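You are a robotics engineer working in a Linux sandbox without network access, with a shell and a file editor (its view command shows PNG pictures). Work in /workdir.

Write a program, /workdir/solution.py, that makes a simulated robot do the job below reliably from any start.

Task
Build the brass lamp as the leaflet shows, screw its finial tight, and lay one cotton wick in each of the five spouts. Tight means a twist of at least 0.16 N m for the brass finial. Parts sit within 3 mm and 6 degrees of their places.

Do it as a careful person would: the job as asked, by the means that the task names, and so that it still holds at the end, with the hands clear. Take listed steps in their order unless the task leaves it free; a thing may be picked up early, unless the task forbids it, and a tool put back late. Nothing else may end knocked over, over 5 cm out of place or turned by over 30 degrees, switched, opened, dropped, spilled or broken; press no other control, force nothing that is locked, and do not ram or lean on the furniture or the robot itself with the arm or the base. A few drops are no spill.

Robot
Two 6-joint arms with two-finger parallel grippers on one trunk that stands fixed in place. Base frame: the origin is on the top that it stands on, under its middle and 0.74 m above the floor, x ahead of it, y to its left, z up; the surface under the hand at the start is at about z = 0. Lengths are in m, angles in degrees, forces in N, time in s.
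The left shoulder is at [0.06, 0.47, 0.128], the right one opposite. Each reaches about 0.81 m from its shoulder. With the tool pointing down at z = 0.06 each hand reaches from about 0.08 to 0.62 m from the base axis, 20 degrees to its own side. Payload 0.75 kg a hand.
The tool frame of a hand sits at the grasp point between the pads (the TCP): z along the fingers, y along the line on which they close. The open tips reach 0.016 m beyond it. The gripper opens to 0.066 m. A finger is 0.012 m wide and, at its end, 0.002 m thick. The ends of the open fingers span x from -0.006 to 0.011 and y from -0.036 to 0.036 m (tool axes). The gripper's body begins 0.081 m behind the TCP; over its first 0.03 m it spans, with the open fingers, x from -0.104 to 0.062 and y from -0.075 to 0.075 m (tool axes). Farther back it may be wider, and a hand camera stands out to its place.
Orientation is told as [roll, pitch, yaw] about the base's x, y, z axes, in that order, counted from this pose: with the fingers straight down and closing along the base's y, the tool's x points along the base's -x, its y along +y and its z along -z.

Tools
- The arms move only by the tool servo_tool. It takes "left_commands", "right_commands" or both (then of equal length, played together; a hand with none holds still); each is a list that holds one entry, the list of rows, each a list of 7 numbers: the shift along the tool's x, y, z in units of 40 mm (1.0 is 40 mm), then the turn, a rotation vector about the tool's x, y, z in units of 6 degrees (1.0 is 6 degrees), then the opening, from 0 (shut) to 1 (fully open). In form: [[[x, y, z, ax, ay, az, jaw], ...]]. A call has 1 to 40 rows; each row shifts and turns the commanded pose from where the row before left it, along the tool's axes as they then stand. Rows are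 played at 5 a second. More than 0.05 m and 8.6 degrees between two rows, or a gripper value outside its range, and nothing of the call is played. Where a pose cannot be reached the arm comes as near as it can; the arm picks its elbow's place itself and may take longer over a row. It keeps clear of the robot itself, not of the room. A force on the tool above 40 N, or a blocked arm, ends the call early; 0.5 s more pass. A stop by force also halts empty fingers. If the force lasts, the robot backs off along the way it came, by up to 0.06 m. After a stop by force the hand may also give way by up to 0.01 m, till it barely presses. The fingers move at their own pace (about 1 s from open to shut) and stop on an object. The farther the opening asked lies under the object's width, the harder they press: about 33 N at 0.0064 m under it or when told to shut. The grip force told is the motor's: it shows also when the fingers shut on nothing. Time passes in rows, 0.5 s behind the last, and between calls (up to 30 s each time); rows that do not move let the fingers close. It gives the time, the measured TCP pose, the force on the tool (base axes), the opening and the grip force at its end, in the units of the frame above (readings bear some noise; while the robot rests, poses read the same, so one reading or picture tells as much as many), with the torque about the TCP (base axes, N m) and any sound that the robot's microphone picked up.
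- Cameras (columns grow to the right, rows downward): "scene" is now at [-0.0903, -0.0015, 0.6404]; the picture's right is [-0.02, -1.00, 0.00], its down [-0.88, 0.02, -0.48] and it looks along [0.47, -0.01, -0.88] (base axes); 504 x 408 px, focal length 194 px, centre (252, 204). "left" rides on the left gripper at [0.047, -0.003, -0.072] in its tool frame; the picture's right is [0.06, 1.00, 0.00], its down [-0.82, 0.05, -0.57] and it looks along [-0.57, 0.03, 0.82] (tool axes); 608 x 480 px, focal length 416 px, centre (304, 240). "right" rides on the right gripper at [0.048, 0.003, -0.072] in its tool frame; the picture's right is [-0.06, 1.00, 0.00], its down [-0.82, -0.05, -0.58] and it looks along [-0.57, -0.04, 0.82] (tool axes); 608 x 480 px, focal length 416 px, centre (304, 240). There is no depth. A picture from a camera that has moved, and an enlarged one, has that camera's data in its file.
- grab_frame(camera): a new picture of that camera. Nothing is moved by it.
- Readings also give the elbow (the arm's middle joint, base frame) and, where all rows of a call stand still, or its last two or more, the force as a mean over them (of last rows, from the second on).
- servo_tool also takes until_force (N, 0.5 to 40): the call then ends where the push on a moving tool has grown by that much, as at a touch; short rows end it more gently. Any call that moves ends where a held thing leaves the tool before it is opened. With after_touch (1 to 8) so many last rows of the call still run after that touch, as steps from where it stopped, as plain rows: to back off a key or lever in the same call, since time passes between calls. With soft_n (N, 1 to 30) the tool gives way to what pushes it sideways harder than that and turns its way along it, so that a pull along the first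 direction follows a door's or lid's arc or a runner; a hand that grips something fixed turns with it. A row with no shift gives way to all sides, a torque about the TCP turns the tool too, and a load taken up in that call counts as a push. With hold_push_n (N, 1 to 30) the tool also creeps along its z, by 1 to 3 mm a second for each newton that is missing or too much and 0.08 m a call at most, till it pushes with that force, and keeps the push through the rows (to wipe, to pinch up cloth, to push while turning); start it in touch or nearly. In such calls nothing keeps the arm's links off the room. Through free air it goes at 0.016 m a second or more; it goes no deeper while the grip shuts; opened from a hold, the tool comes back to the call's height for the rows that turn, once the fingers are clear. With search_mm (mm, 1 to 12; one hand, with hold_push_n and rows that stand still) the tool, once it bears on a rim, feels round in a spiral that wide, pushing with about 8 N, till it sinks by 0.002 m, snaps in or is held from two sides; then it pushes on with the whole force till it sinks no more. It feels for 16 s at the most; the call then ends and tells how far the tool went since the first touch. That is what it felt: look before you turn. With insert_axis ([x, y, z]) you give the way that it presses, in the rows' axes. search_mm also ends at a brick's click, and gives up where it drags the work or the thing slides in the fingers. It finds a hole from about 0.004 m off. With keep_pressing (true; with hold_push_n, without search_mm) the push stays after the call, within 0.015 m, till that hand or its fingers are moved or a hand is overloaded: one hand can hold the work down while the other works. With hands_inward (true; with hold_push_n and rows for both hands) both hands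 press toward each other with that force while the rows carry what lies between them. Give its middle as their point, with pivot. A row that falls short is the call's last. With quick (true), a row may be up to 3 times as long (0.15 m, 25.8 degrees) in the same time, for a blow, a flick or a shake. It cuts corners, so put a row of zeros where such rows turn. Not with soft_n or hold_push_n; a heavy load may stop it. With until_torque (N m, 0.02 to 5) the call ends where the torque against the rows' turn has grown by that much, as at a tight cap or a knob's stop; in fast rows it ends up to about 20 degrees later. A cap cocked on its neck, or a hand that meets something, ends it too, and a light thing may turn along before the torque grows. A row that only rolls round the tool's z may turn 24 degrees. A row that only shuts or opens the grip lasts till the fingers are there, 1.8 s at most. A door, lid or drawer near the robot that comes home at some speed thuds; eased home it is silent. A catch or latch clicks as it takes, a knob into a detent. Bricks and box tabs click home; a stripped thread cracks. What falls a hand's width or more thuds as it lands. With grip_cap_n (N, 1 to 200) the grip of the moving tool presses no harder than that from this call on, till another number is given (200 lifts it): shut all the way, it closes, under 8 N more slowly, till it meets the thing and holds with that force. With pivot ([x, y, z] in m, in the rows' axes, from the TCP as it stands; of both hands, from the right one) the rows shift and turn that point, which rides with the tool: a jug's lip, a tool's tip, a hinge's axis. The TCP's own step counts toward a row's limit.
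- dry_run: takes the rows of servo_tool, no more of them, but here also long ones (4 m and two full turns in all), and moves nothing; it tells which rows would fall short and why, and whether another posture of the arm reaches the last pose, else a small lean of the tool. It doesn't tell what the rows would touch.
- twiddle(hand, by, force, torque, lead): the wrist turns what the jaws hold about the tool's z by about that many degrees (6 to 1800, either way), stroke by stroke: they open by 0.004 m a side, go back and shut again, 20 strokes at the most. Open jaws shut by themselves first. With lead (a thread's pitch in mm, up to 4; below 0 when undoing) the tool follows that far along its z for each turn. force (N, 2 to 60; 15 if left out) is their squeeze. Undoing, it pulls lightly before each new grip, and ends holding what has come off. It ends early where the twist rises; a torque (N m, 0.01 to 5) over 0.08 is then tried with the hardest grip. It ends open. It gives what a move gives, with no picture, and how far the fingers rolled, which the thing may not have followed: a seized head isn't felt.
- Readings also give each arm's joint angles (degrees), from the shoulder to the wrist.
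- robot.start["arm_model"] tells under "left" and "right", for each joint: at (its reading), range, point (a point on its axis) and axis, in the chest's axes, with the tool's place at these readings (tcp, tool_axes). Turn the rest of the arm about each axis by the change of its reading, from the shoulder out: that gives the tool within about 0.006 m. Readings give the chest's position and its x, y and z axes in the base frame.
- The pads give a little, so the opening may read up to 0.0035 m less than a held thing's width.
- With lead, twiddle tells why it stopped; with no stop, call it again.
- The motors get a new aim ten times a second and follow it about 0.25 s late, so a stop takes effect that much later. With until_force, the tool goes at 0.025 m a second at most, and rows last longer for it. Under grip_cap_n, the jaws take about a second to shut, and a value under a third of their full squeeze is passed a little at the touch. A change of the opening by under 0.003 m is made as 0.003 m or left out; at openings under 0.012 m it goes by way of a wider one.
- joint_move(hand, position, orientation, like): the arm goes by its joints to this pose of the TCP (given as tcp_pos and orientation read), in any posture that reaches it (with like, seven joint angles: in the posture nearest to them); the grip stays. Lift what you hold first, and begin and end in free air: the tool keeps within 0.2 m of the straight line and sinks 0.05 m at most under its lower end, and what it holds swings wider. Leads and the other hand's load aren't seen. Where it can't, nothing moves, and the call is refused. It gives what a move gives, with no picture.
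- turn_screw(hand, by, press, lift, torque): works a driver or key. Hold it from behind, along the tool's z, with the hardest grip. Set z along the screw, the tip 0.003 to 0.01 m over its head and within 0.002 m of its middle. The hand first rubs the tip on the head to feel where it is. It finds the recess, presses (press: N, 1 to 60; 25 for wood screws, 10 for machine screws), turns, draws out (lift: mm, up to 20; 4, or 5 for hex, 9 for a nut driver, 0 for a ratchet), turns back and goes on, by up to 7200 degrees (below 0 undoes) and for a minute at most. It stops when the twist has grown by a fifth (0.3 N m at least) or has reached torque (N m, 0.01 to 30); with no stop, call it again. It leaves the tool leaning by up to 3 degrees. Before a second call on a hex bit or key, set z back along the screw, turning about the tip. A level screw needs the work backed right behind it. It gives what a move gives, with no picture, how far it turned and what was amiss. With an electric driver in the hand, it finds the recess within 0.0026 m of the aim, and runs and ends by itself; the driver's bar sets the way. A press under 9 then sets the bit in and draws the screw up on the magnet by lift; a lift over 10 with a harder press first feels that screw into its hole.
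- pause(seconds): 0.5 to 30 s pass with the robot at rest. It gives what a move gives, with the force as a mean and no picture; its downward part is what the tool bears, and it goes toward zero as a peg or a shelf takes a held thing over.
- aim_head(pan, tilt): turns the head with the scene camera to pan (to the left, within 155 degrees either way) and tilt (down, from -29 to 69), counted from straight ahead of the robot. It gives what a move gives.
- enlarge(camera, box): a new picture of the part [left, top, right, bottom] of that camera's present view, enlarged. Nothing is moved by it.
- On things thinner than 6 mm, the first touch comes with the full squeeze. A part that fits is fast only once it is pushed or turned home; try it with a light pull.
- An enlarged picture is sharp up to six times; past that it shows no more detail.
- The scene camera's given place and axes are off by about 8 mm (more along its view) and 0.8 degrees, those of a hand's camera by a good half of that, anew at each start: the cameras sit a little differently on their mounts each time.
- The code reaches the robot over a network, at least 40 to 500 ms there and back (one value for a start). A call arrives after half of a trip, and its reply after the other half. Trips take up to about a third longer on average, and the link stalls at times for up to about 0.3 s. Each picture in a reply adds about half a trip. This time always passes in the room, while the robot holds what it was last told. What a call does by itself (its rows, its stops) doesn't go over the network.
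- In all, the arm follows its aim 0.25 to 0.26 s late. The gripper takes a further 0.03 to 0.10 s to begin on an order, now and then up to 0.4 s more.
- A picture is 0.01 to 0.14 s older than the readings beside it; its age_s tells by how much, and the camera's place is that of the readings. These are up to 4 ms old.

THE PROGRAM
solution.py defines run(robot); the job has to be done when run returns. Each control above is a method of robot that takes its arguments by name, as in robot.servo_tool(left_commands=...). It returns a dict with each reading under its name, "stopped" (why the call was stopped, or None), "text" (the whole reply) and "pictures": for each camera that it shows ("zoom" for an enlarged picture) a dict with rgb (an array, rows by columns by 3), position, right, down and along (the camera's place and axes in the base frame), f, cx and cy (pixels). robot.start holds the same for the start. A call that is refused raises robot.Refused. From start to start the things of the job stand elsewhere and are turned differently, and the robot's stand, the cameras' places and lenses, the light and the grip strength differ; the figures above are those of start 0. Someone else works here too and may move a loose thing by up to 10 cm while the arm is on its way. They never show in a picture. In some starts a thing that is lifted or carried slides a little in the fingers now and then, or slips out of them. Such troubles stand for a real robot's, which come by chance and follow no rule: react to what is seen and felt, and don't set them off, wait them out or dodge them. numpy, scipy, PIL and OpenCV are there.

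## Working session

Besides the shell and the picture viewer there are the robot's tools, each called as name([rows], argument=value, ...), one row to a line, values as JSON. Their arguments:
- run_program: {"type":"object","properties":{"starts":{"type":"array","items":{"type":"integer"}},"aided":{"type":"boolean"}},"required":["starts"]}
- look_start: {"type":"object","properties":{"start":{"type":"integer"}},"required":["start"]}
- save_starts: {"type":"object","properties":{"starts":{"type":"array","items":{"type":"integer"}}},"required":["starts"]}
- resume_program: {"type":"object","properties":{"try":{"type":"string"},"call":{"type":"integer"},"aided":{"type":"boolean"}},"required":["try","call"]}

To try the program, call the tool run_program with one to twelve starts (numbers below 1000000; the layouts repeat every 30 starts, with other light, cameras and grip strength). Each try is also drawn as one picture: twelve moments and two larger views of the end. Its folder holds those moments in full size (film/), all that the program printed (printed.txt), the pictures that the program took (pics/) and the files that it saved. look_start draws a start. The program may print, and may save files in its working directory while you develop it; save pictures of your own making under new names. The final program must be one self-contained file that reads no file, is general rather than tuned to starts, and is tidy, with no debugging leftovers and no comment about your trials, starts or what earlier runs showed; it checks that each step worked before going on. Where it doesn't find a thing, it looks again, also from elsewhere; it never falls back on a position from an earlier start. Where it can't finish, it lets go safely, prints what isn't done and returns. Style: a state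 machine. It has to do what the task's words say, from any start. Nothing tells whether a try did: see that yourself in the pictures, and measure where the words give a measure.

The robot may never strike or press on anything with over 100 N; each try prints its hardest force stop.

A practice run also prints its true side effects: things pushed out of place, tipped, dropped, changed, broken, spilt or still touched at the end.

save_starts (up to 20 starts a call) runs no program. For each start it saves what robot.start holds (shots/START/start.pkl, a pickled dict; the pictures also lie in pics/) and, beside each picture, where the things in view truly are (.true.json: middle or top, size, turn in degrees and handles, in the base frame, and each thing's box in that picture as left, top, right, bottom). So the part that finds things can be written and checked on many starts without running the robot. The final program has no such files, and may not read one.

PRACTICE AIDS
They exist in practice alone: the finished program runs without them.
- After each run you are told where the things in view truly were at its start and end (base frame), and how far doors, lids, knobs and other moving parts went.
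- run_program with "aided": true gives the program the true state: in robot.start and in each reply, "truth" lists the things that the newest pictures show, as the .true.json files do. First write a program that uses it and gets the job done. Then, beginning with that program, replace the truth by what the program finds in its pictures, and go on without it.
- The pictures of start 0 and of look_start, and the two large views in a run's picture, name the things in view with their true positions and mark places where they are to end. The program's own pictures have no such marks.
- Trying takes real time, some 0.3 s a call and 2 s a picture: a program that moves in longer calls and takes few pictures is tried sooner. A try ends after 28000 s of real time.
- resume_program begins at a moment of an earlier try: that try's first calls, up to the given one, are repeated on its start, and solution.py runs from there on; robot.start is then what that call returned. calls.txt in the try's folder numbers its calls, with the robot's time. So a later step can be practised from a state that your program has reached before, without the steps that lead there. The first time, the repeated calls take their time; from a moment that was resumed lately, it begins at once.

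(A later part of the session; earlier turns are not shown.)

```bash
cd /workdir && sed -n 400,800p src/i_job.py; cat dev/hooks.py dev/build.py
```

```text
        log("  wiggled", (arm.load_pose.p - self.world.rod(ROD_TOP) - arm.bias) / MM, "from %.1f" % ((caught - ROD_TOP) / MM))  # dev
        if caught > ROD_TOP - 4 * MM:
            self.check_load(arm)
        return arm.load_pose.p[2] < caught - 2 * MM

    def lift_to(self, arm, height):
        arm.glide(arm.pose.shifted(max(height - arm.load_pose.p[2], MM) * UP), 0.005, touching=True)
        self.check_grip(arm)

    # -------- the pieces on the rod

    def feel_down(self, arm, lowest):
        """Lowers the piece step by step, and tells whether it has got far enough to be let go."""
        catches = 0
        while arm.load_pose.p[2] > lowest + 4 * MM:
            depth = self.DEPTHS[self.DEPTHS > ROD_TOP - arm.load_pose.p[2] + 3 * MM][0]
            height = max(lowest, ROD_TOP - depth)
            arm.glide(self.over_rod(arm, height), 0.003 if depth < 0.05 else 0.006, still=1, touching=True)
            self.check_grip(arm)
            log("  down to %.1f" % ((height - ROD_TOP) / MM), (arm.load_pose.p - self.world.rod(height) - arm.bias) / MM, arm.reply[arm.name + "_contact_force"])  # dev
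            if arm.load_pose.p[2] < max(height + 3 * MM, lowest + 4 * MM) or self.wiggle(arm):
                continue
            caught, catches = arm.load_pose.p[2], catches + 1
            if catches == 3:
                return caught < ROD_TOP - THREAD_LENGTH - 4 * MM
            if caught > ROD_TOP - 4 * MM:
                self.offset.age()
                self.sight_load(arm, self.other(arm))
                self.lift_to(arm, caught + self.HOVER)
                self.hover(arm, caught + self.HOVER)
            else:
                self.lift_to(arm, caught + self.HOVER)
        return True

    def thread(self):
        """Lowers the held piece over the rod to its seat."""
        plan, world, arm = self.plan, self.world, self.plan.arm
        shape, low = arm.held.shape, plan.goal @ plan.grip
        self.present(arm)
        for _ in range(3):
            self.line_up(arm, [low, backed_off(low)])
            if self.feel_down(arm, plan.goal.p[2]):
                break
            self.lift_to(arm, ROD_TOP + 0.012)
            self.check_load(arm)
        else:
            raise Setback(f"the {shape.name} doesn't go down the rod")
        axes = swing(arm.load_pose.axis, UP) @ arm.load_pose.R
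        world.doubtful = Part(shape, Pose(world.rod(SEATS[shape]), axes))
        self.let_go(arm)
        return self.choose if self.confirm_seated(arm) else self.check_rod

    def confirm_seated(self, arm):
        """Counts the doubtful part as built in if this hand's camera sees it on its seat."""
        world, part = self.world, self.world.doubtful
        pose = part.pose.shifted(arm.bias)
        picture = self.look(arm.name, part.middle, max(part.shape.radius, part.shape.height / 2) + 0.02)
        fit = fit_part(part.shape.stacked_outline, picture, pose, spread(np.array([1.5, 1.5, 3]) * MM, 1 * DEG),
                       4 * MM, self.hand_screen(arm))
        log("seated", fit.support, fit.count, (fit.pose.p - pose.p) / MM)  # dev
        keep(picture=picture, shape=part.shape.name, pose=part.pose, fit=fit.pose, screen=self.hand_screen(arm), kind="seated")  # dev
        if fit.support < 0.36 or fit.count < 20 or norm(fit.pose.p - pose.p) > 6 * MM:
            return False
        world.confirm()
        self.note_progress()
        return True

    def check_rod(self):
        """Looks from the side at whether the doubtful part sits on the rod."""
        world = self.world
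        for arm in sorted(self.arms.values(), key=lambda arm: arm is self.plan.arm):
            goal = plan_view(world, arm, world.doubtful.middle, (15, 25, 35), (0.18, 0.23))
            if goal is not None:
                self.park(self.other(arm))
                arm.jaw = FULL_OPENING
                self.travel(arm, goal)
                if self.confirm_seated(arm):
                    break
        return self.survey

    # -------- the finial

    def about_rod(self, arm, tool, angles):
        centre = Pose(self.world.rod(0) + arm.bias, np.eye(3))
        return centre @ Pose.upright(np.zeros(3), angles) @ centre.inverse() @ tool

    @staticmethod
    def swung(arm, tool):
        """How far the hand is turned about the vertical from that tool pose."""
        return wrap(math.atan2(*arm.pose.R[1::-1, 1]) - math.atan2(*tool.R[1::-1, 1]))

    def swing_round(self, arm, tool, end, step=None, **options):
        """Swings the hand about the rod, till it is that angle from the given tool pose."""
        start = self.swung(arm, tool)
        count = math.ceil(abs(end - start) / (step or self.stroke.step) + 1)
        pace = np.minimum(np.minimum(np.arange(count) + 0.5, count - np.arange(count) - 0.5), 1)
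        angles = start + (end - start) * np.cumsum(pace) / pace.sum()
        arm.follow(arm.joints(self.about_rod(arm, tool, angles)), quick=True, **options)

    def tell(self, arm, text):  # dev
        log("  ", text, ((arm.load_pose.p if arm.held else arm.pose.at(FINGERTIP)) - self.world.rod(ROD_TOP) - arm.bias) / MM, arm.reply[arm.name + "_contact_force"], arm.reply[arm.name + "_moment"], "w %.1f" % (arm.width / MM), true_of(arm.reply, "finial"), true_of(arm.reply, "foot"))  # dev
  # dev
    def take_thread(self, arm):
        """Presses the finial on the rod, turns it on and tells whether it then resists a light pull."""
        arm.glide(self.over_rod(arm, THREAD_START - 2 * MM), 0.003, still=1, touching=True)
        self.tell(arm, "pressed")  # dev
        for _ in range(2):
            if arm.load_pose.p[2] > THREAD_START + 2.5 * MM:
                self.wiggle(arm)
        pressed = self.over_rod(arm, arm.load_pose.p[2] - 2.5 * MM)
        self.swing_round(arm, pressed, -self.stroke.half, touching=True)
        self.tell(arm, "turned on")  # dev
        seated = arm.pose
        arm.glide(seated.shifted(5 * MM * UP), 0.002, still=1, touching=True)
        self.tell(arm, "pulled")  # dev
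        self.check_grip(arm)
        if arm.pose.p[2] < seated.p[2] + 2 * MM and arm.load_pose.p[2] < ROD_TOP - 1.5 * MM:
            arm.glide(seated, 0.003, touching=True)
            return True
        self.lift_to(arm, ROD_TOP + 0.012)
        self.swing_round(arm, pressed.shifted((arm.pose.p - pressed.p) * UP), 0, still=1)
        self.check_load(arm)
        return False

    def start_finial(self):
        """Sets the finial on the rod's tip and turns it till the thread holds it."""
        world, arm, half = self.world, self.plan.arm, self.stroke.half
        sweep = self.about_rod(arm, self.plan.goal @ self.plan.grip, np.linspace(-half, half, 9))
        self.present(arm)
        for _ in range(4):
            self.line_up(arm, [sweep[k] for k in range(9)])
            if self.take_thread(arm):
                break
        else:
            raise Setback("the finial doesn't take the thread")
        world.built.append(Part(FINIAL, Pose.upright(world.rod(THREAD_START))))
        arm.held, self.turned = None, half
        arm.set_jaw(2 * FINIAL.radius + FINIAL.play, 2)
        self.note_progress()
        return self.screw

    def reach_finial(self):
        """Brings an open hand round the finial that sits on the rod."""
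        world, finial = self.world, self.world.placed(FINIAL)
        for self.stroke in plan_strokes(world, self.arms.values(), [finial]):
            arm = self.stroke.arm
            self.park(self.other(arm))
            arm.jaw, self.twists = FULL_OPENING, []
            self.travel(arm, arm.joints(self.stroke.tool(finial.pose.p + arm.bias)), 0.02)
            self.sight_finial(arm)
            arm.set_jaw(2 * FINIAL.radius + FINIAL.play)
            return self.screw
        raise Setback("neither hand can turn the finial")

    def sight_finial(self, arm):
        """Follows the lamp, which may creep while the finial is turned, by this hand's view of it."""
        world, finial = self.world, self.world.placed(FINIAL)
        picture = self.look(arm.name, finial.middle + arm.bias, 0.04)
        pose = finial.pose.shifted(arm.bias)
        fit = fit_part(FINIAL.stacked_outline, picture, pose, spread(np.array([2, 2, 0.7]) * MM, 0.3 * DEG),
                       4 * MM, self.hand_screen(arm))
        log("  finial seen", fit.support, fit.count, (fit.pose.p - pose.p) / MM, "z %.1f" % (finial.pose.p[2] / MM), world.rod(0) / MM)  # dev
        keep(picture=picture, shape=FINIAL.name, pose=pose, fit=fit.pose, screen=self.hand_screen(arm), kind="finial")  # dev
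        if fit.support > 0.35:
            world.move_lamp(world.foot.pose.p + 0.6 * (fit.pose.p - pose.p))

    def twist_has_risen(self):
        """Whether the last short strokes met clearly more twist than the free ones before them."""
        excess = np.array(self.twists[:1:-1]) - np.median(self.twists[:3])
        return np.sum(excess * np.cumprod(excess > 0.05)) > 0.25

    def screw(self):
        """One stroke: the open fingers swing back, shut on the finial and turn it on.

        Near the seat the strokes are short and alike, so that a rise in their twist stands out.
        """
        world, stroke = self.world, self.stroke
        arm, finial = stroke.arm, world.placed(FINIAL)
        near = self.turned > self.FREE_TURN - self.SHORT_STROKE
        half = min(stroke.half, (self.SHORT_STROKE if near else self.FREE_TURN - self.turned) / 2)
        self.sight_finial(arm)
        tool = stroke.tool(finial.pose.p + arm.bias)
        self.swing_round(arm, tool, half, still=1)
        arm.set_jaw(0.0)
        self.tell(arm, "closed")  # dev
        if abs(arm.width - 2 * FINIAL.radius) > 4 * MM:
            raise Setback("the finial isn't between the fingers")
        try:
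            self.swing_round(arm, tool, -half, 10 * DEG if near else None, touching=True)
        finally:
            self.turned += half - self.swung(arm, tool)
        self.tell(arm, "turned %.0f" % (self.turned / DEG))  # dev
        if near:
            self.twists.append(arm.reply[arm.name + "_moment"][2])
            self.tight = self.twist_has_risen()
        height = THREAD_START - PITCH * self.turned / (2 * math.pi)
        finial.pose = Pose.upright(world.rod(max(height, SEATS[FINIAL])))
        self.screwed = self.tight or self.turned > self.FULL_TURN
        arm.set_jaw(FULL_OPENING if self.screwed else 2 * FINIAL.radius + FINIAL.play, 2)
        if not self.screwed:
            return self.screw
        log("twists", self.twists, self.tight)  # dev
        self.draw_back(arm, 0.06)
        self.note_progress()
        return self.choose

    # -------- the wicks

    def find_dish(self):
        """Finds from the head where the lamp stands now and how the dish is turned on it."""
        world, dish = self.world, self.world.placed(DISH)
        self.clear_hands()
        self.find_foot(self.look("scene", world.foot.middle, 0.12))
        picture = self.look("scene", dish.middle + 0.015 * UP, 0.085)
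        prior = spread(np.array([3, 3, 2]) * MM, np.array([0.7, 0.7, 5]) * DEG)
        fits = [fit_part(DISH.outline, picture, dish.pose @ Pose.upright(np.zeros(3), yaw * DEG), prior, 4 * MM,
                         self.finial_screen()) for yaw in range(-36, 36, 6)]
        fit = max(fits, key=lambda fit: fit.support)
        log("dish from the head", np.array([f.support for f in fits]), fit.pose.minus(dish.pose)[:3] / MM, fit.pose.minus(dish.pose)[3:] / DEG)  # dev
        keep(picture=picture, shape=DISH.name, pose=dish.pose, fit=fit.pose, kind="headdish")  # dev
        if fit.support < 0.35:
            raise Setback("the dish isn't seen well enough")
        dish.pose = Pose(dish.pose.p, swing(fit.pose.axis, UP) @ fit.pose.R)
        self.dish_found = True
        return self.choose

    def finial_screen(self):
        return moved_balls(self.world.placed(FINIAL).pose, FINIAL.balls())

    def fit_dish(self, arm, picture, shift, yaw):
        """The dish in a hand's picture, thought to be that near its expected place and turn."""
        pose = self.world.placed(DISH).pose.shifted(arm.bias)
        prior = spread(shift * np.array([1, 1, 0.6]), np.array([0.4 * DEG, 0.4 * DEG, yaw]))
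        screen = np.vstack([self.hand_screen(arm), self.finial_screen()])
        fit = fit_part(DISH.bowl_outline, picture, pose, prior, 2 * shift, screen)
        log("dish", fit.support, fit.count, fit.pose.minus(pose)[:3] / MM, fit.pose.minus(pose)[3:] / DEG, arm.bias / MM)  # dev
        keep(picture=picture, shape=DISH.name, pose=pose, fit=fit.pose, screen=screen, kind="dish", wick=arm.held and arm.load_pose)  # dev
        return fit

    def sight_dish(self, arm, point):
        """Corrects where this arm finds a point of the dish by its camera's view of the rim."""
        fit = self.fit_dish(arm, self.look(arm.name), 1.5 * MM, 1 * DEG)
        shift = (fit.pose @ self.world.placed(DISH).pose.inverse()).at(point) - point - arm.bias
        if fit.support > 0.55 and fit.count > 12 and norm(shift) < 4.5 * MM:
            arm.bias = arm.bias + 0.8 * shift

    def lay_wick(self):
        """Lines the held wick up with its spout and lets it go just above it."""
        plan, world, arm = self.plan, self.world, self.plan.arm
        self.carry(arm, (plan.goal @ plan.grip).shifted(0.04 * UP + arm.bias))
        self.sight_dish(arm, plan.goal.at(WICK.middle))
        tool = plan.goal.shifted(arm.bias) @ arm.held.pose.inverse()
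        arm.settle(tool.shifted(8 * MM * UP), 2 * MM, tries=3)
        arm.settle(tool, np.array([1, 1, 1.5]) * MM, tries=7)
        self.check_grip(arm)
        self.look(arm.name)  # dev
        world.built.append(Part(WICK, plan.goal))
        self.inspected = False
        self.let_go(arm)
        self.note_progress()
        return self.choose

    def view_wicks(self):
        """The wicks in the dish as a hand sees them from above, trying the other hand if some are missing."""
        world, dish = self.world, self.world.placed(DISH)
        views = [(arm, plan_view(world, arm, dish.middle, (-40, -35, -30), (0.25, 0.27), 0.0))
                 for arm in self.arms.values()]
        best = None
        for arm, goal in sorted((view for view in views if view[1] is not None),
                                key=lambda view: posture_cost(*view)):
            self.park(self.other(arm))
            arm.jaw = FULL_OPENING
            self.travel(arm, goal)
            picture = self.look(arm.name, dish.middle + arm.bias, 0.085)
            fit = self.fit_dish(arm, picture, 4 * MM, 3 * DEG)
            if fit.support > 0.4:
                wicks = [Part(WICK, dish.pose @ pose) for pose in wicks_in_dish(picture, fit.pose)]
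                best = max(wicks, best or [], key=len)
                if len(best) >= 5:
                    break
        if best is None:
            raise Setback("the dish isn't seen from above")
        return best

    def inspect(self):
        """Checks that each wick lies in its spout; those that don't count as loose again."""
        world = self.world
        self.inspections += 1
        wicks, seats = self.view_wicks(), world.placed(DISH).pose @ WICK_SEATS
        world.built = [part for part in world.built if part.shape is not WICK]
        world.loose = [part for part in world.loose if not part.in_dish]
        for wick in wicks:
            seat = seats[np.argmin(norm(seats.at(WICK.middle) - wick.middle))]
            log("  wick off", (wick.middle - seat.at(WICK.middle)) @ seat.R / MM, angle_between(wick.pose.axis, seat.axis) / DEG)  # dev
            fits = (norm(wick.middle - seat.at(WICK.middle)) < 2.1 * MM
                    and angle_between(wick.pose.axis, seat.axis) < 4.5 * DEG)
            (world.built if fits else world.loose).append(wick)
        self.inspected = True
        if not world.empty_seats() or self.inspections >= self.INSPECTIONS:
            return self.finish
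        return self.choose if len(wicks) >= 5 else self.survey

    # -------- setbacks

    def recover(self):
        """Gets the hands empty and clear, and starts again from a new look."""
        world = self.world
        self.dish_found = self.inspected = False
        for arm in self.arms.values():
            arm.read(self.robot.pause(seconds=0.5))
            if arm.held and arm.width < 1.5 * MM:
                self.note_loss(arm)
            if not arm.tracked:
                arm.jump(arm.q)
            if arm.held:
                return self.put_back if self.setbacks < self.PATIENCE + 2 else self.lower_load
            if arm.jaw == 0:
                arm.set_jaw(min(arm.width + 0.014, FULL_OPENING), 2)
            if world and world.gaps(arm_balls(arm, arm.q, arm.width)).min() < 0.015:
                self.draw_back(arm, 0.04)
        if self.hopeless:
            return self.finish
        if not world:
            return self.orient
        world.loose = [part for part in world.loose if not part.in_dish]
        return self.check_rod if world.doubtful else self.survey

    def on_rod_line(self, arm):
        return norm(flat(arm.load_pose.p - self.world.rod(0))) < 0.015

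    def note_loss(self, arm):
        """The held part has slipped out; over the rod it may have slid down it."""
        shape = arm.held.shape
        if self.on_rod_line(arm) and shape is not WICK:
            axes = swing(arm.load_pose.axis, UP) @ arm.load_pose.R
            height = THREAD_START if shape is FINIAL else SEATS[shape]
            self.world.doubtful = Part(shape, Pose(self.world.rod(height), axes))
        arm.held = None

    def put_back(self):
        """Takes the held part off the rod and back to where it came from."""
        plan, world, arm = self.plan, self.world, self.plan.arm
        if self.on_rod_line(arm) and arm.load_pose.p[2] < ROD_TOP + 0.015:
            arm.glide(arm.pose.shifted((ROD_TOP + 0.02 - arm.load_pose.p[2]) * UP), 0.006, touching=True)
        arm.shunned.append(arm.joints(plan.goal @ plan.grip))
        tool = plan.part.pose @ plan.grip
        if norm(arm.pose.p - tool.p) > 0.05:
            self.travel(arm, arm.joints(tool.shifted(0.04 * UP)), 0.03)
        sunk = -world.ground_distance((tool @ arm.held.pose).apply(arm.held.shape.rings().reshape(-1, 3))).min()
        arm.glide(tool.shifted(max(sunk, 0) * UP), 0.005, touching=True)
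        self.let_go(arm)
        return self.recover

    def lower_load(self):
        """As a last resort, lowers the held part till something is about to touch, and lets it go."""
        arm = self.plan.arm
        path = arm.joints(arm.pose.shifted(-np.outer(np.arange(0.003, 0.4, 0.003), UP)))
        path = path[np.cumprod(arm.linkage.allows(path)) > 0]
        if len(path):
            gaps = self.world.gaps(arm_balls(arm, path, arm.width, arm.held)).min((0, 2))
            path = path[np.cumprod(gaps > -arm.held.shape.radius / 4) > 0]
        if len(path):
            arm.follow(arm.timed(path, 0.008), touching=True)
        self.let_go(arm)
        return self.recover


def run(robot):
    job = Job(robot)
    job.run(job.orient)


import pickle, time, traceback, types, zlib, base64
KEPT, CLOCK, SNAPS = [], [None], []
np.set_printoptions(precision=2, suppress=True, linewidth=220)
def log(*args):
    print("[%3d %5.0f]" % (CLOCK[0].calls, CLOCK[0].time) if CLOCK[0] else "", *[("%.2f" % a if isinstance(a, (float, np.floating)) else a) for a in args])
def _plain(v):
    if isinstance(v, Pose): return ("Pose", v.p, v.R)
    if isinstance(v, Picture): return ("Picture", v.call, v.pose.p, v.pose.R)
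    return v
def keep(**entry):
    KEPT.append({k: _plain(v) for k, v in entry.items()} | {"call": CLOCK[0].calls if CLOCK[0] else 0})
def freeze(v, memo):
    if isinstance(v, Shape): return ("@shape", v.name)
    if isinstance(v, types.MethodType): return ("@method", v.__name__)
    if type(v).__name__ in ("Recorder", "Rb"): return ("@robot",)
    if globals().get(type(v).__name__) is type(v) and hasattr(v, "__dict__"):
        if id(v) in memo: return ("@ref", id(v))
        memo[id(v)] = v
        return ("@obj", id(v), type(v).__name__, {k: freeze(x, memo) for k, x in v.__dict__.items() if k != "rgb"})
    if isinstance(v, dict): return ("@dict", [(freeze(k, memo), freeze(x, memo)) for k, x in v.items() if not (isinstance(k, str) and k in ("pictures", "truth"))])
    if isinstance(v, (list, tuple, set)): return ("@" + type(v).__name__, [freeze(x, memo) for x in v])
    return v
def thaw(v, robot, memo):
    if not isinstance(v, tuple): return v
    if v[0] == "@shape": return next(s for s in [FOOT, WICK, *SEATS] if s.name == v[1])
    if v[0] == "@method": return getattr(next(iter(memo.values())), v[1], None)
    if v[0] == "@robot": return robot
    if v[0] == "@ref": return memo[v[1]]
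    if v[0] == "@obj":
        memo[v[1]] = o = object.__new__(globals()[v[2]])
        for k, x in v[3].items(): o.__dict__[k] = thaw(x, robot, memo)
        return o
    if v[0] == "@dict": return {thaw(k, robot, memo): thaw(x, robot, memo) for k, x in v[1]}
    return dict(list=list, tuple=tuple, set=set)[v[0][1:]](thaw(x, robot, memo) for x in v[1])
def snap(job, label):
    log("STATE", label)
    if CLOCK[0]: SNAPS.append((CLOCK[0].calls, label, zlib.compress(pickle.dumps(freeze(job, {})))))
_init = Picture.__init__
def _picture(self, data):
    _init(self, data); self.call = CLOCK[0].calls if CLOCK[0] else 0
Picture.__init__ = _picture
def true_of(reply, name):
    return [(t["centre"], t["yaw"], t["tilt"], t["foot_top_z"][1]) for t in reply.get("truth") or [] if name in t["name"]]
RESUME = None
class Recorder:
    def __init__(self, robot):
        self.robot, self.start, self.Refused, self.calls, self.time, self.record = robot, robot.start, robot.Refused, 0, 0, []
        if RESUME: self.calls = RESUME[0]; self.record = [("replayed", {}, "replayed")] * RESUME[0]
    def __getattr__(self, name):
        def call(**args):
            self.calls += 1
            try: reply = getattr(self.robot, name)(**args)
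            except self.Refused as e:
                self.record.append((name, args, "refused: " + str(e))); raise
            self.time = reply.get("time", self.time)
            slim = dict(reply); slim["pictures"] = {c: {k: v for k, v in p.items() if k != "rgb"} for c, p in reply.get("pictures", {}).items()}
            self.record.append((name, args, slim))
            if "heard" in reply.get("text", "") or reply.get("stopped"): log("   TEXT", name, [l for l in reply["text"].split("\n") if "heard" in l or "stopped" in l])
            return reply
        return call
def run(robot):
    CLOCK[0] = rec = Recorder(robot)
    try:
        JOB[0] = thaw(pickle.loads(zlib.decompress(base64.b64decode(RESUME[2]))), rec, {}) if RESUME else Job(rec)
        main(JOB[0])
    except Exception:
        print(traceback.format_exc())
    finally:
        snap(JOB[0], "end")
        pickle.dump(dict(start=None if RESUME else robot.start, record=rec.record, kept=KEPT, snaps=SNAPS), open("rec.pkl", "wb"))
JOB = [None]
Job.TIME_LIMIT = 1600
def main(job):
    job.run(getattr(job, RESUME[1])) if RESUME else job.run(job.orient)
"""build.py [final] [extra.py ...] [RUN@CALL[@state]]"""
import glob,sys,pickle,base64
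s=''.join(open(f).read() for f in sorted(glob.glob('/workdir/src/*.py')))
if 'final' in sys.argv:
    s=''.join(l for l in s.splitlines(True) if not l.rstrip().endswith('# dev'))
else:
    s+=open('/workdir/dev/hooks.py').read()
    for extra in sys.argv[1:]:
        if '@' in extra:
            tag,call,*state=extra.split('@'); d=glob.glob(f'/workdir/runs/{tag}*')[0]
            snaps=pickle.load(open(d+'/rec.pkl','rb'))['snaps']
            c,label,data=[x for x in snaps if x[0]==int(call)][-1]
            label=state[0] if state else label
            s+=f'\nRESUME = {(c,label,base64.b64encode(data).decode())!r}\n'; print('resume',d,c,label)
        else: s+='\n'+open(extra).read()
compile(s,'solution.py','exec'); open('/workdir/solution.py','w').write(s); print(len(s.splitlines()),'lines')
```

```bash
cd /workdir && cat dev/edit.py && cat dev/mock.py && python - <<'E'
import json,glob
f=sorted(glob.glob('/workdir/shots/0/pics/*scene*.true.json'))[0]
for t in json.load(open(f)): print(t if isinstance(t,str) else (t['name'],t.get('centre'),t.get('size')))
E
```

```text
def edit(p,pairs):
    p='/workdir/'+p; s=open(p).read()
    for old,new in pairs:
        if isinstance(old,tuple):
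            i=s.index(old[0]); j=s.index(old[1],i) if old[1] else len(s); s=s[:i]+new+s[j:]
        else:
            assert s.count(old)==1,(p,old,s.count(old)); s=s.replace(old,new)
    open(p,'w').write(s)
"""Offline stand-in for the robot: exact kinematics, crude pictures, simple gripping. mock.py [fault=..] N ..."""
exec(open('/workdir/dev/t14.py').read().split("if __name__")[0])
BOX=lambda lo,hi: np.array([[x,y,z] for x in(lo[0],hi[0]) for y in(lo[1],hi[1]) for z in(lo[2],hi[2])])
class Mock:
    class Refused(Exception): pass
    def __init__(s,n,faults=()):
        s.start=start(n).start; s.W=true_world(n); s.time=0; s.faults=faults; s.rng=np.random.default_rng(n); s.tight=False
        s.arms={h:Arm(s,h) for h in('left','right')}; s.lens={c:Picture(d) for c,d in s.start['pictures'].items()}
        for a in s.arms.values(): a.cmd=a.linkage.forward(a.command); a.w=0.066; a.part=None; a.rel=None
        s.depth=None; s.picks=0; s.moment=0; s.sounds=[]
        for sh in SEATS:
            if not any(p.shape is sh for p in s.W.loose):
                spots,_=free_spots(s.W,Part(sh,ORIGIN),None); s.W.loose.append(Part(sh,Pose.upright(spots[-1]))); print('  (mock put',sh.name,')')
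    def parts(s): return s.W.loose+s.W.built+[a.part for a in s.arms.values() if a.part]
    def reply(s,stopped=None):
        r=dict(stopped=stopped,text='',time=s.time,pictures={})
        for h,a in s.arms.items():
            T=a.linkage.forward(a.q); R=T.R@FINGERS_DOWN
            r[h+'_tcp_pos']=T.p.round(4).tolist(); r[h+'_orientation']=np.degrees([math.atan2(R[2,1],R[2,2]),-math.asin(R[2,0]),math.atan2(R[1,0],R[0,0])]).round(1).tolist()
            r[h+'_width']=a.w; r[h+'_grip_force']=25. if a.part else 0.; r[h+'_contact_force']=[0,0,0]; r[h+'_moment']=[0,0,s.moment if a.part else 0]
        return r
    def go(s,a):
        c=a.linkage.inverse(a.cmd.shifted(getattr(a,'noise',0))); assert np.isfinite(c).all(),'out of reach'
        lo,hi=a.band(c); a.q=np.clip(a.q,c+lo,c+hi); W=s.W
        if not a.part: return
        T=a.linkage.forward(a.q); p=a.part; new=T@a.rel; sh=p.shape; off=norm(flat(new.p-W.rod(0))); floor=None; stop=None
        if sh is FINIAL and (s.depth is not None or off<1.5*MM and new.p[2]<THREAD_START):
            d=rotation_vector(new.R@p.pose.R.T)[2]; s.depth=(s.depth or 0)-d/2/math.pi*PITCH; s.moment=0.05
            if s.depth>THREAD_START-SEATS[FINIAL]: s.depth=THREAD_START-SEATS[FINIAL]; s.tight=True; s.moment=0.2
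            floor=THREAD_START-max(s.depth,0)
            if s.depth<=0.03*MM and new.p[2]>THREAD_START or s.depth<0: s.depth=None; floor=max(THREAD_START,new.p[2])
            a.q=a.linkage.inverse(T.shifted((floor-new.p[2])*UP))
        elif sh is not WICK and 1.2*MM<off<sh.profile[0,0] and p.pose.p[2]>ROD_TOP-1*MM>new.p[2]-1*MM:
            a.q=a.linkage.inverse(T.shifted((ROD_TOP-new.p[2])*UP))
        p.pose=a.linkage.forward(a.q)@a.rel
        return stop
    def release(s,a):
        p,W=a.part,s.W; a.part=None; off=norm(flat(p.pose.p-W.rod(0))); up=lambda z:Pose(W.rod(z),swing(p.pose.axis,UP*np.sign(p.pose.axis[2]))@p.pose.R)
        if p.shape is FINIAL and s.depth is not None: p.pose=up(THREAD_START-s.depth); W.built.append(p)
        elif p.shape is WICK and W.placed(DISH) and norm(flat(p.middle-W.rod(0)))<0.07:
            sl='slide' in s.faults and s.rng.random()<.4; print('  (mock wick slides)') if sl else 0; p.pose=p.pose.shifted(-2*MM*UP-(4*MM*p.pose.axis if sl else 0)); W.built.append(p); seats=W.placed(DISH).pose@WICK_SEATS; k=np.argmin(norm(seats.at(WICK.middle)-p.middle)); print('  (mock wick miss',(p.middle-seats[k].at(WICK.middle))/MM,')')
        elif p.shape is not WICK and abs(p.pose.axis[2])>0.9 and norm(flat(p.middle-W.rod(0)))<3*MM and p.middle[2]-p.shape.height/2<ROD_TOP:
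            p.pose=Pose(W.rod(SEATS[p.shape]),p.pose.R if p.pose.axis[2]>0 else p.pose.R@turn(X,math.pi)); p.pose=up(SEATS[p.shape]); W.built.append(p)
        else:
            if norm(flat(p.middle-W.rod(0)))<0.09: p.pose=p.pose.shifted(flat(free_spots(W,p,None)[0][0]-p.middle))
            tilt=angle_between(p.pose.axis,UP); rests=np.concatenate([p.shape.rests,math.pi-p.shape.rests]) if p.shape.reversible else p.shape.rests
            t=rests[np.argmin(abs(rests-tilt))]; ax=math.cos(t)*UP+math.sin(t)*unit(flat(p.pose.axis)+1e-9); R=swing(p.pose.axis,ax)@p.pose.R
            p.pose=W.rested(p.shape,Pose(p.middle-R@p.shape.middle,R)); W.loose.append(p)
    def jaw(s,a,w):
        if a.part:
            if w>a.w: s.release(a); a.w=w
            return
        T=a.linkage.forward(a.q)
        if w<a.w:
            ys=np.arange(-a.w/2,a.w/2,0.25*MM)
            for p in s.W.loose+[b for b in s.W.built if b.shape in(FINIAL,WICK)]:
                ins=np.array([p.shape.distance(p.pose.inverse().apply(T.apply(np.array([3.1*MM,0,z*MM])+np.outer(ys,Y))))<=0 for z in(15,13,11,9,7)]).any(0)
                if ins.sum()>3 and np.ptp(ys[ins])>w:
                    a.w=np.ptp(ys[ins])-0.3*MM; a.part=p; (s.W.loose if p in s.W.loose else s.W.built).remove(p)
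                    p.pose=p.pose.shifted(-(ys[ins].max()+ys[ins].min())/2*flat(T.R[:,1])); a.rel=T.inverse()@p.pose; s.picks+=1; s.rows=0; return
        a.w=w
    def servo_tool(s,left_commands=None,right_commands=None,quick=False,**o):
        a=s.arms['left' if left_commands else 'right']; rows=np.array((left_commands or right_commands)[0]); s.time+=0.7
        noise=s.rng.normal(size=3)*0.6*MM
        assert 1<=len(rows)<=40 and np.isfinite(rows).all()
        for r in rows:
            assert norm(r[:3])*0.04<0.05*(3 if quick else 1) and norm(r[3:6])*6<8.6*(3 if quick else 1) and 0<=r[6]<=1
            a.cmd=a.cmd@Pose(r[:3]*0.04,rotation(r[3:6]*6*DEG)); a.noise=noise; stop=s.go(a); s.jaw(a,r[6]*0.066); s.time+=0.2
            if a.part:
                s.rows+=1
                if ('drop%d'%s.picks) in s.faults and s.rows==14: s.release(a); a.w=0; print('  (mock drop)'); return s.reply('the held thing left the tool')
            T=a.linkage.forward(a.q); gap=s.W.gaps(moved_balls(T,hand_balls(a.w))).min(-1)
            if gap.min()<-2.5*MM: print('  (mock touch',a.name,gap/MM,')')
            if stop and 'until_torque' in o: a.cmd=T; return s.reply(stop)
        return s.reply()
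    def joint_move(s,hand,position,orientation,like):
        a=s.arms[hand]; r,p,y=np.radians(orientation); a.cmd=Pose(np.array(position),turn(UP,y)@turn(Y,p)@turn(X,r)@FINGERS_DOWN); s.go(a); s.time+=1.5; return s.reply()
    def pause(s,seconds): s.time+=seconds; return s.reply()
    def aim_head(s,pan,tilt): return s.reply()
    def grab_frame(s,camera): return s.enlarge(camera,None)
    def enlarge(s,camera,box):
        L=s.lens[camera]; a=s.arms.get(camera); pose=a.linkage.forward(a.q)@a.calibration.told_mount if a else L.told
        b=box or [0,0,*L.size]; k=L.size[0]/(b[2]-b[0]); size=(L.size[0],int(round((b[3]-b[1])*k))); c=(L.centre+0.5-b[:2])*k
        d=dict(rgb=np.zeros((size[1]*2,size[0]*2,3),np.uint8),position=pose.p,right=pose.R[:,0],down=pose.R[:,1],along=pose.R[:,2],f=L.f*k*2,cx=c[0]*2,cy=c[1]*2)
        pic=Picture(d); im=np.zeros_like(d['rgb']); im[:]=(215,205,175); W=s.W
        def fill(pts,col):
            if pic.local(pts)[:,2].min()>0.004: cv2.fillConvexPoly(im,cv2.convexHull(np.int32(np.clip(pic.project(pts),-2e4,2e4)*8)),col,shift=3)
        for x in np.arange(-0.14,0.139,0.04):
            for y in np.arange(-0.29,0.289,0.058): fill(W.board.apply(BOX((max(x-1e-3,-.1392),max(y-1e-3,-.2892),0.001),(min(x+.04,.1392),min(y+.058,.2892),0.011))),(125,62,50))
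        for x in(-1,1): fill(W.board.apply(W.rails+x*RAIL_OFFSET*X+BOX((-.003,-.09,.012),(.003,.09,.02))),(70,40,30))
        items=[]; T=W.foot.pose
        for p in [W.foot]+s.parts():
            for i,l in enumerate(p.shape.lumps()):
                g=(1-0.12*(i%2))*{SLEEVE:.62,FINIAL:.7}.get(p.shape,1); pts=p.pose.apply(l); items.append((pts,(235,232,220) if p.shape is WICK else (200*g,160*g,60*g),-0.03 if p.shape is WICK and p in W.built else -0.04 if p.shape in (SLEEVE,FINIAL) and p in W.built and len(W.built)>9 else 0))
            if p.shape is not WICK and p is not W.foot:
                for z,r,sg in((0,p.shape.holes[0],-1),(p.shape.floor,p.shape.holes[1],1)):
                    if r and sg*(p.pose.inverse().at(pose.p)[2]-z)>0: items.append((p.pose.apply(r*heading(np.arange(16)*math.pi/8)+z*UP),(40,30,12),-0.02 if p not in W.built else 0))
        top=max([0.044]+[p.pose.p[2]+p.shape.floor for p in W.built if p.shape is not WICK])
        for z in np.arange(top,ROD_TOP-1e-4,0.002):
            if not any(p.shape is not WICK and p.shape.distance(p.pose.inverse().at(W.rod(z+0.001)))<=0 for p in s.parts()):
                r=THREAD_RADIUS if z>ROD_TOP-THREAD_LENGTH else ROD_RADIUS; ring=r*heading(np.arange(16)*math.pi/8)
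                items.append((np.vstack([ring+W.rod(z),ring+W.rod(min(z+.002,ROD_TOP))]),(130,100,35),-0.03))
        for b in s.arms.values():
            for side in(-1,1):
                f=np.vstack([FINGER,FINGER[[0,4]]*[1,0,1]+[0,.012,0]]); items.append((b.linkage.forward(b.q).apply((f+[0,b.w/2,0])*[1,side,1]),(25,25,28),-0.008))
        for it in sorted(items,key=lambda it:-norm(it[0].mean(0)-pose.p)-(it[2] if len(it)>2 else 0)): fill(it[0],it[1])
        d.update(rgb=cv2.resize(im,size,interpolation=cv2.INTER_AREA),f=L.f*k,cx=c[0],cy=c[1]); s.last=d['rgb']; s.time+=0.2
        if os.environ.get('PICS'): cv2.imwrite('/tmp/mock/%03d.png'%CLOCK[0].calls,d['rgb'][...,::-1])
        return dict(stopped=None,text='',pictures={'zoom' if box else camera:d})
if __name__=='__main__':
    os.makedirs('/tmp/mock',exist_ok=True); os.chdir('/tmp/mock')
    for extra in [a for a in sys.argv[1:] if a.endswith('.py')]: exec(open('/workdir/'+extra).read())
    for n in [int(a) for a in sys.argv[1:] if a.isdigit()]:
        m=Mock(n,sys.argv[1:]); t0=time.time(); KEPT.clear(); SNAPS.clear(); run(m)
        print('RESULT',n,'built',len(m.W.built),'tight',m.tight,'loose',[p.shape.name for p in m.W.loose],'time %.0f cpu %.0f calls %d'%(m.time,time.time()-t0,CLOCK[0].calls),flush=True)
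time_s
things
```

```bash
cd /workdir && python - <<'E'
import json,glob
f=sorted(glob.glob('/workdir/shots/0/pics/*scene*.true.json'))[0]
for t in json.load(open(f))['things']: print(t['name'],t.get('centre'),t.get('size'))
E
cat dev/t42.py | head -40; cat dev/t43.py | head -40
```

```text
brass lamp foot [0.227, -0.022, 0.12] [0.132, 0.132, 0.217]
brass bell piece [0.276, 0.232, 0.028] [0.052, 0.049, 0.032]
brass large collar [0.131, 0.104, 0.018] [0.054, 0.051, 0.011]
brass vase piece [0.304, 0.157, 0.035] [0.038, 0.036, 0.045]
brass small collar [0.112, 0.203, 0.018] [0.04, 0.038, 0.011]
brass stem bead [0.175, 0.256, 0.022] [0.03, 0.029, 0.02]
brass flared piece [0.219, 0.123, 0.025] [0.044, 0.042, 0.025]
brass top sleeve [0.129, -0.064, 0.021] [0.023, 0.022, 0.018]
brass oil dish [0.255, -0.207, 0.025] [0.129, 0.135, 0.025]
cotton wick [0.117, -0.162, 0.023] [0.052, 0.007, 0.006]
cotton wick [0.117, -0.197, 0.023] [0.052, 0.007, 0.006]
cotton wick [0.117, -0.232, 0.023] [0.052, 0.007, 0.006]
cotton wick [0.117, -0.267, 0.023] [0.052, 0.007, 0.006]
brass finial [0.081, 0.006, 0.024] [0.024, 0.024, 0.062]
brass lamp leaflet [0.469, -0.001, 0.133] [0.42, 0.193, 0.265]
red work board [0.202, -0.022, 0.01] [0.58, 0.28, 0.02]
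exec(open('/workdir/dev/rec.py').read().split("if __name__")[0])
L=pickle.load(open('/tmp/lays_%s.pkl'%(sys.argv[1] if len(sys.argv)>1 else '016'),'rb')); E=[]
for d in L:
    e=d['entry']; p=Picture(d['data']); p.pose=Pose(*e['picture'][2:]); pose=P(e['pose']); dish=Pose(*d['dish']); rad=d['rad']; lat=np.cross(UP,rad)
    mid=Pose(*d['load']).at(WICK.middle); row=[]; w=P(e['wick'])
    f=fit_held_wick(p,w); dw=(f.pose.p-w.p)@rad/MM
    old=(d['true']-(mid-d['bias1']-dish.p)@rad)/MM
    for shift,zs in ((1.5*MM,0.6),(2.5*MM,0.6)):
        prior=spread(shift*np.array([1,1,zs]),np.array([0.4*DEG,0.4*DEG,1*DEG]))
        fit=fit_part(DISH.bowl_outline,p,pose,prior,2*shift,e['screen'])
        point=mid-d['bias1']
        b=(fit.pose@dish.inverse()).at(point)-point
        err=(d['true']-(mid-b-dish.p)@rad)/MM; row.append(err-dw)
    print(d['tag'][4:],d['call'],'first' if d['first'] else 'relay','cam %3.0f'%(d['cam']/MM),'old %.1f'%old,'wick %.1f sup %.2f n %d'%(dw,f.support,f.count),'-> %.1f'%(old-dw),np.array(row),'%.2f'%fit.support); E.append([old,old-dw]+row)
print(np.mean(E,0),np.std(E,0),np.median(np.abs(E),0))
exec(open('/workdir/dev/rec.py').read().split("if __name__")[0])
def log(*a): pass
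L=pickle.load(open('/tmp/lays_016.pkl','rb')); D=pickle.load(open('/tmp/tops_016.pkl','rb')); E=[]; runs={}; tops={}
for d in L:
    later=[t for t in D if t['tag']==d['tag'] and t['entry']['call']>d['call']]
    if not later: continue
    t=later[0]; key=(t['tag'],t['entry']['call'])
    if any(x['tag']==d['tag'] and d['call']<x['call']<key[1] and x['rad']@d['rad']>0.9 for x in L): continue
    if key not in tops:
        e=t['entry']; p=Picture(t['data']); p.pose=Pose(*e['picture'][2:])
        fit=fit_part(DISH.bowl_outline,p,P(e['pose']),spread(4*MM*np.array([1,1,0.6]),np.array([0.4*DEG,0.4*DEG,3*DEG])),8*MM,e['screen'])
        tops[key]=list(wicks_in_dish(p,fit.pose))
    if d['tag'] not in runs: runs={d['tag']:Run(d['tag'])}
    r=runs[d['tag']]; e=d['entry']; dish=Pose(*d['dish']); load=Pose(*d['load'])
    c=min(k for k in r.files if k>e['call']); job=r.job(d['call']); arm=job.plan.arm
    p=Picture(r.data(c)); arm.q=arm.linkage.inverse(p.told@arm.calibration.told_mount.inverse()); p.pose=arm.calibration.camera(arm.q)
    screen=np.vstack([job.hand_screen(arm),job.finial_screen()])
    prior=spread(1.5*MM*np.array([1,1,0.6]),np.array([0.4*DEG,0.4*DEG,1*DEG]))
    f2=fit_part(DISH.bowl_outline,p,dish.shifted(d['bias1']),prior,3*MM,screen)
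    p1=Picture(d['data']); p1.pose=Pose(*e['picture'][2:]); f1=fit_part(DISH.bowl_outline,p1,P(e['pose']),prior,3*MM,e['screen'])
    mid=load.at(WICK.middle); k=np.argmin(norm(WICK_SEATS.at(WICK.middle)-dish.inverse().at(mid-d['bias1']))); seat=WICK_SEATS[k]
    lat=lambda m:(m-seat.at(WICK.middle))@seat.R[:,1]/MM
    final=min(tops[key],key=lambda w:norm(w.at(WICK.middle)-seat.at(WICK.middle))).at(WICK.middle)
    row=[lat(dish.inverse().at(mid-d['bias1'])),lat(f1.pose.inverse().at(mid)),lat(f2.pose.inverse().at(mid)),lat(final)]
    roll=math.degrees(math.asin(arm.pose.R[2,1]))*np.sign(arm.pose.R[:,1]@dish.R@seat.R[:,1])
    print(d['tag'][4:],d['call'],'cam %3.0f roll %3.0f'%(d['cam']/MM,roll),np.array(row),'sup %.2f n %d'%(f2.support,f2.count),'r change %.1f z %.1f'%((f2.pose.inverse().at(mid)-f1.pose.inverse().at(mid))@seat.R[:,2]/MM,(f2.pose.inverse().at(mid)-f1.pose.inverse().at(mid))[2]/MM))
    if abs(roll)<5: E.append(row+[d['cam']])
E=np.array(E)
for s in (E[:,4]>0,E[:,4]<0): print(s.sum(),np.std(E[s,:4],0),np.std(E[s,3:4]-E[s,:3],0))
```

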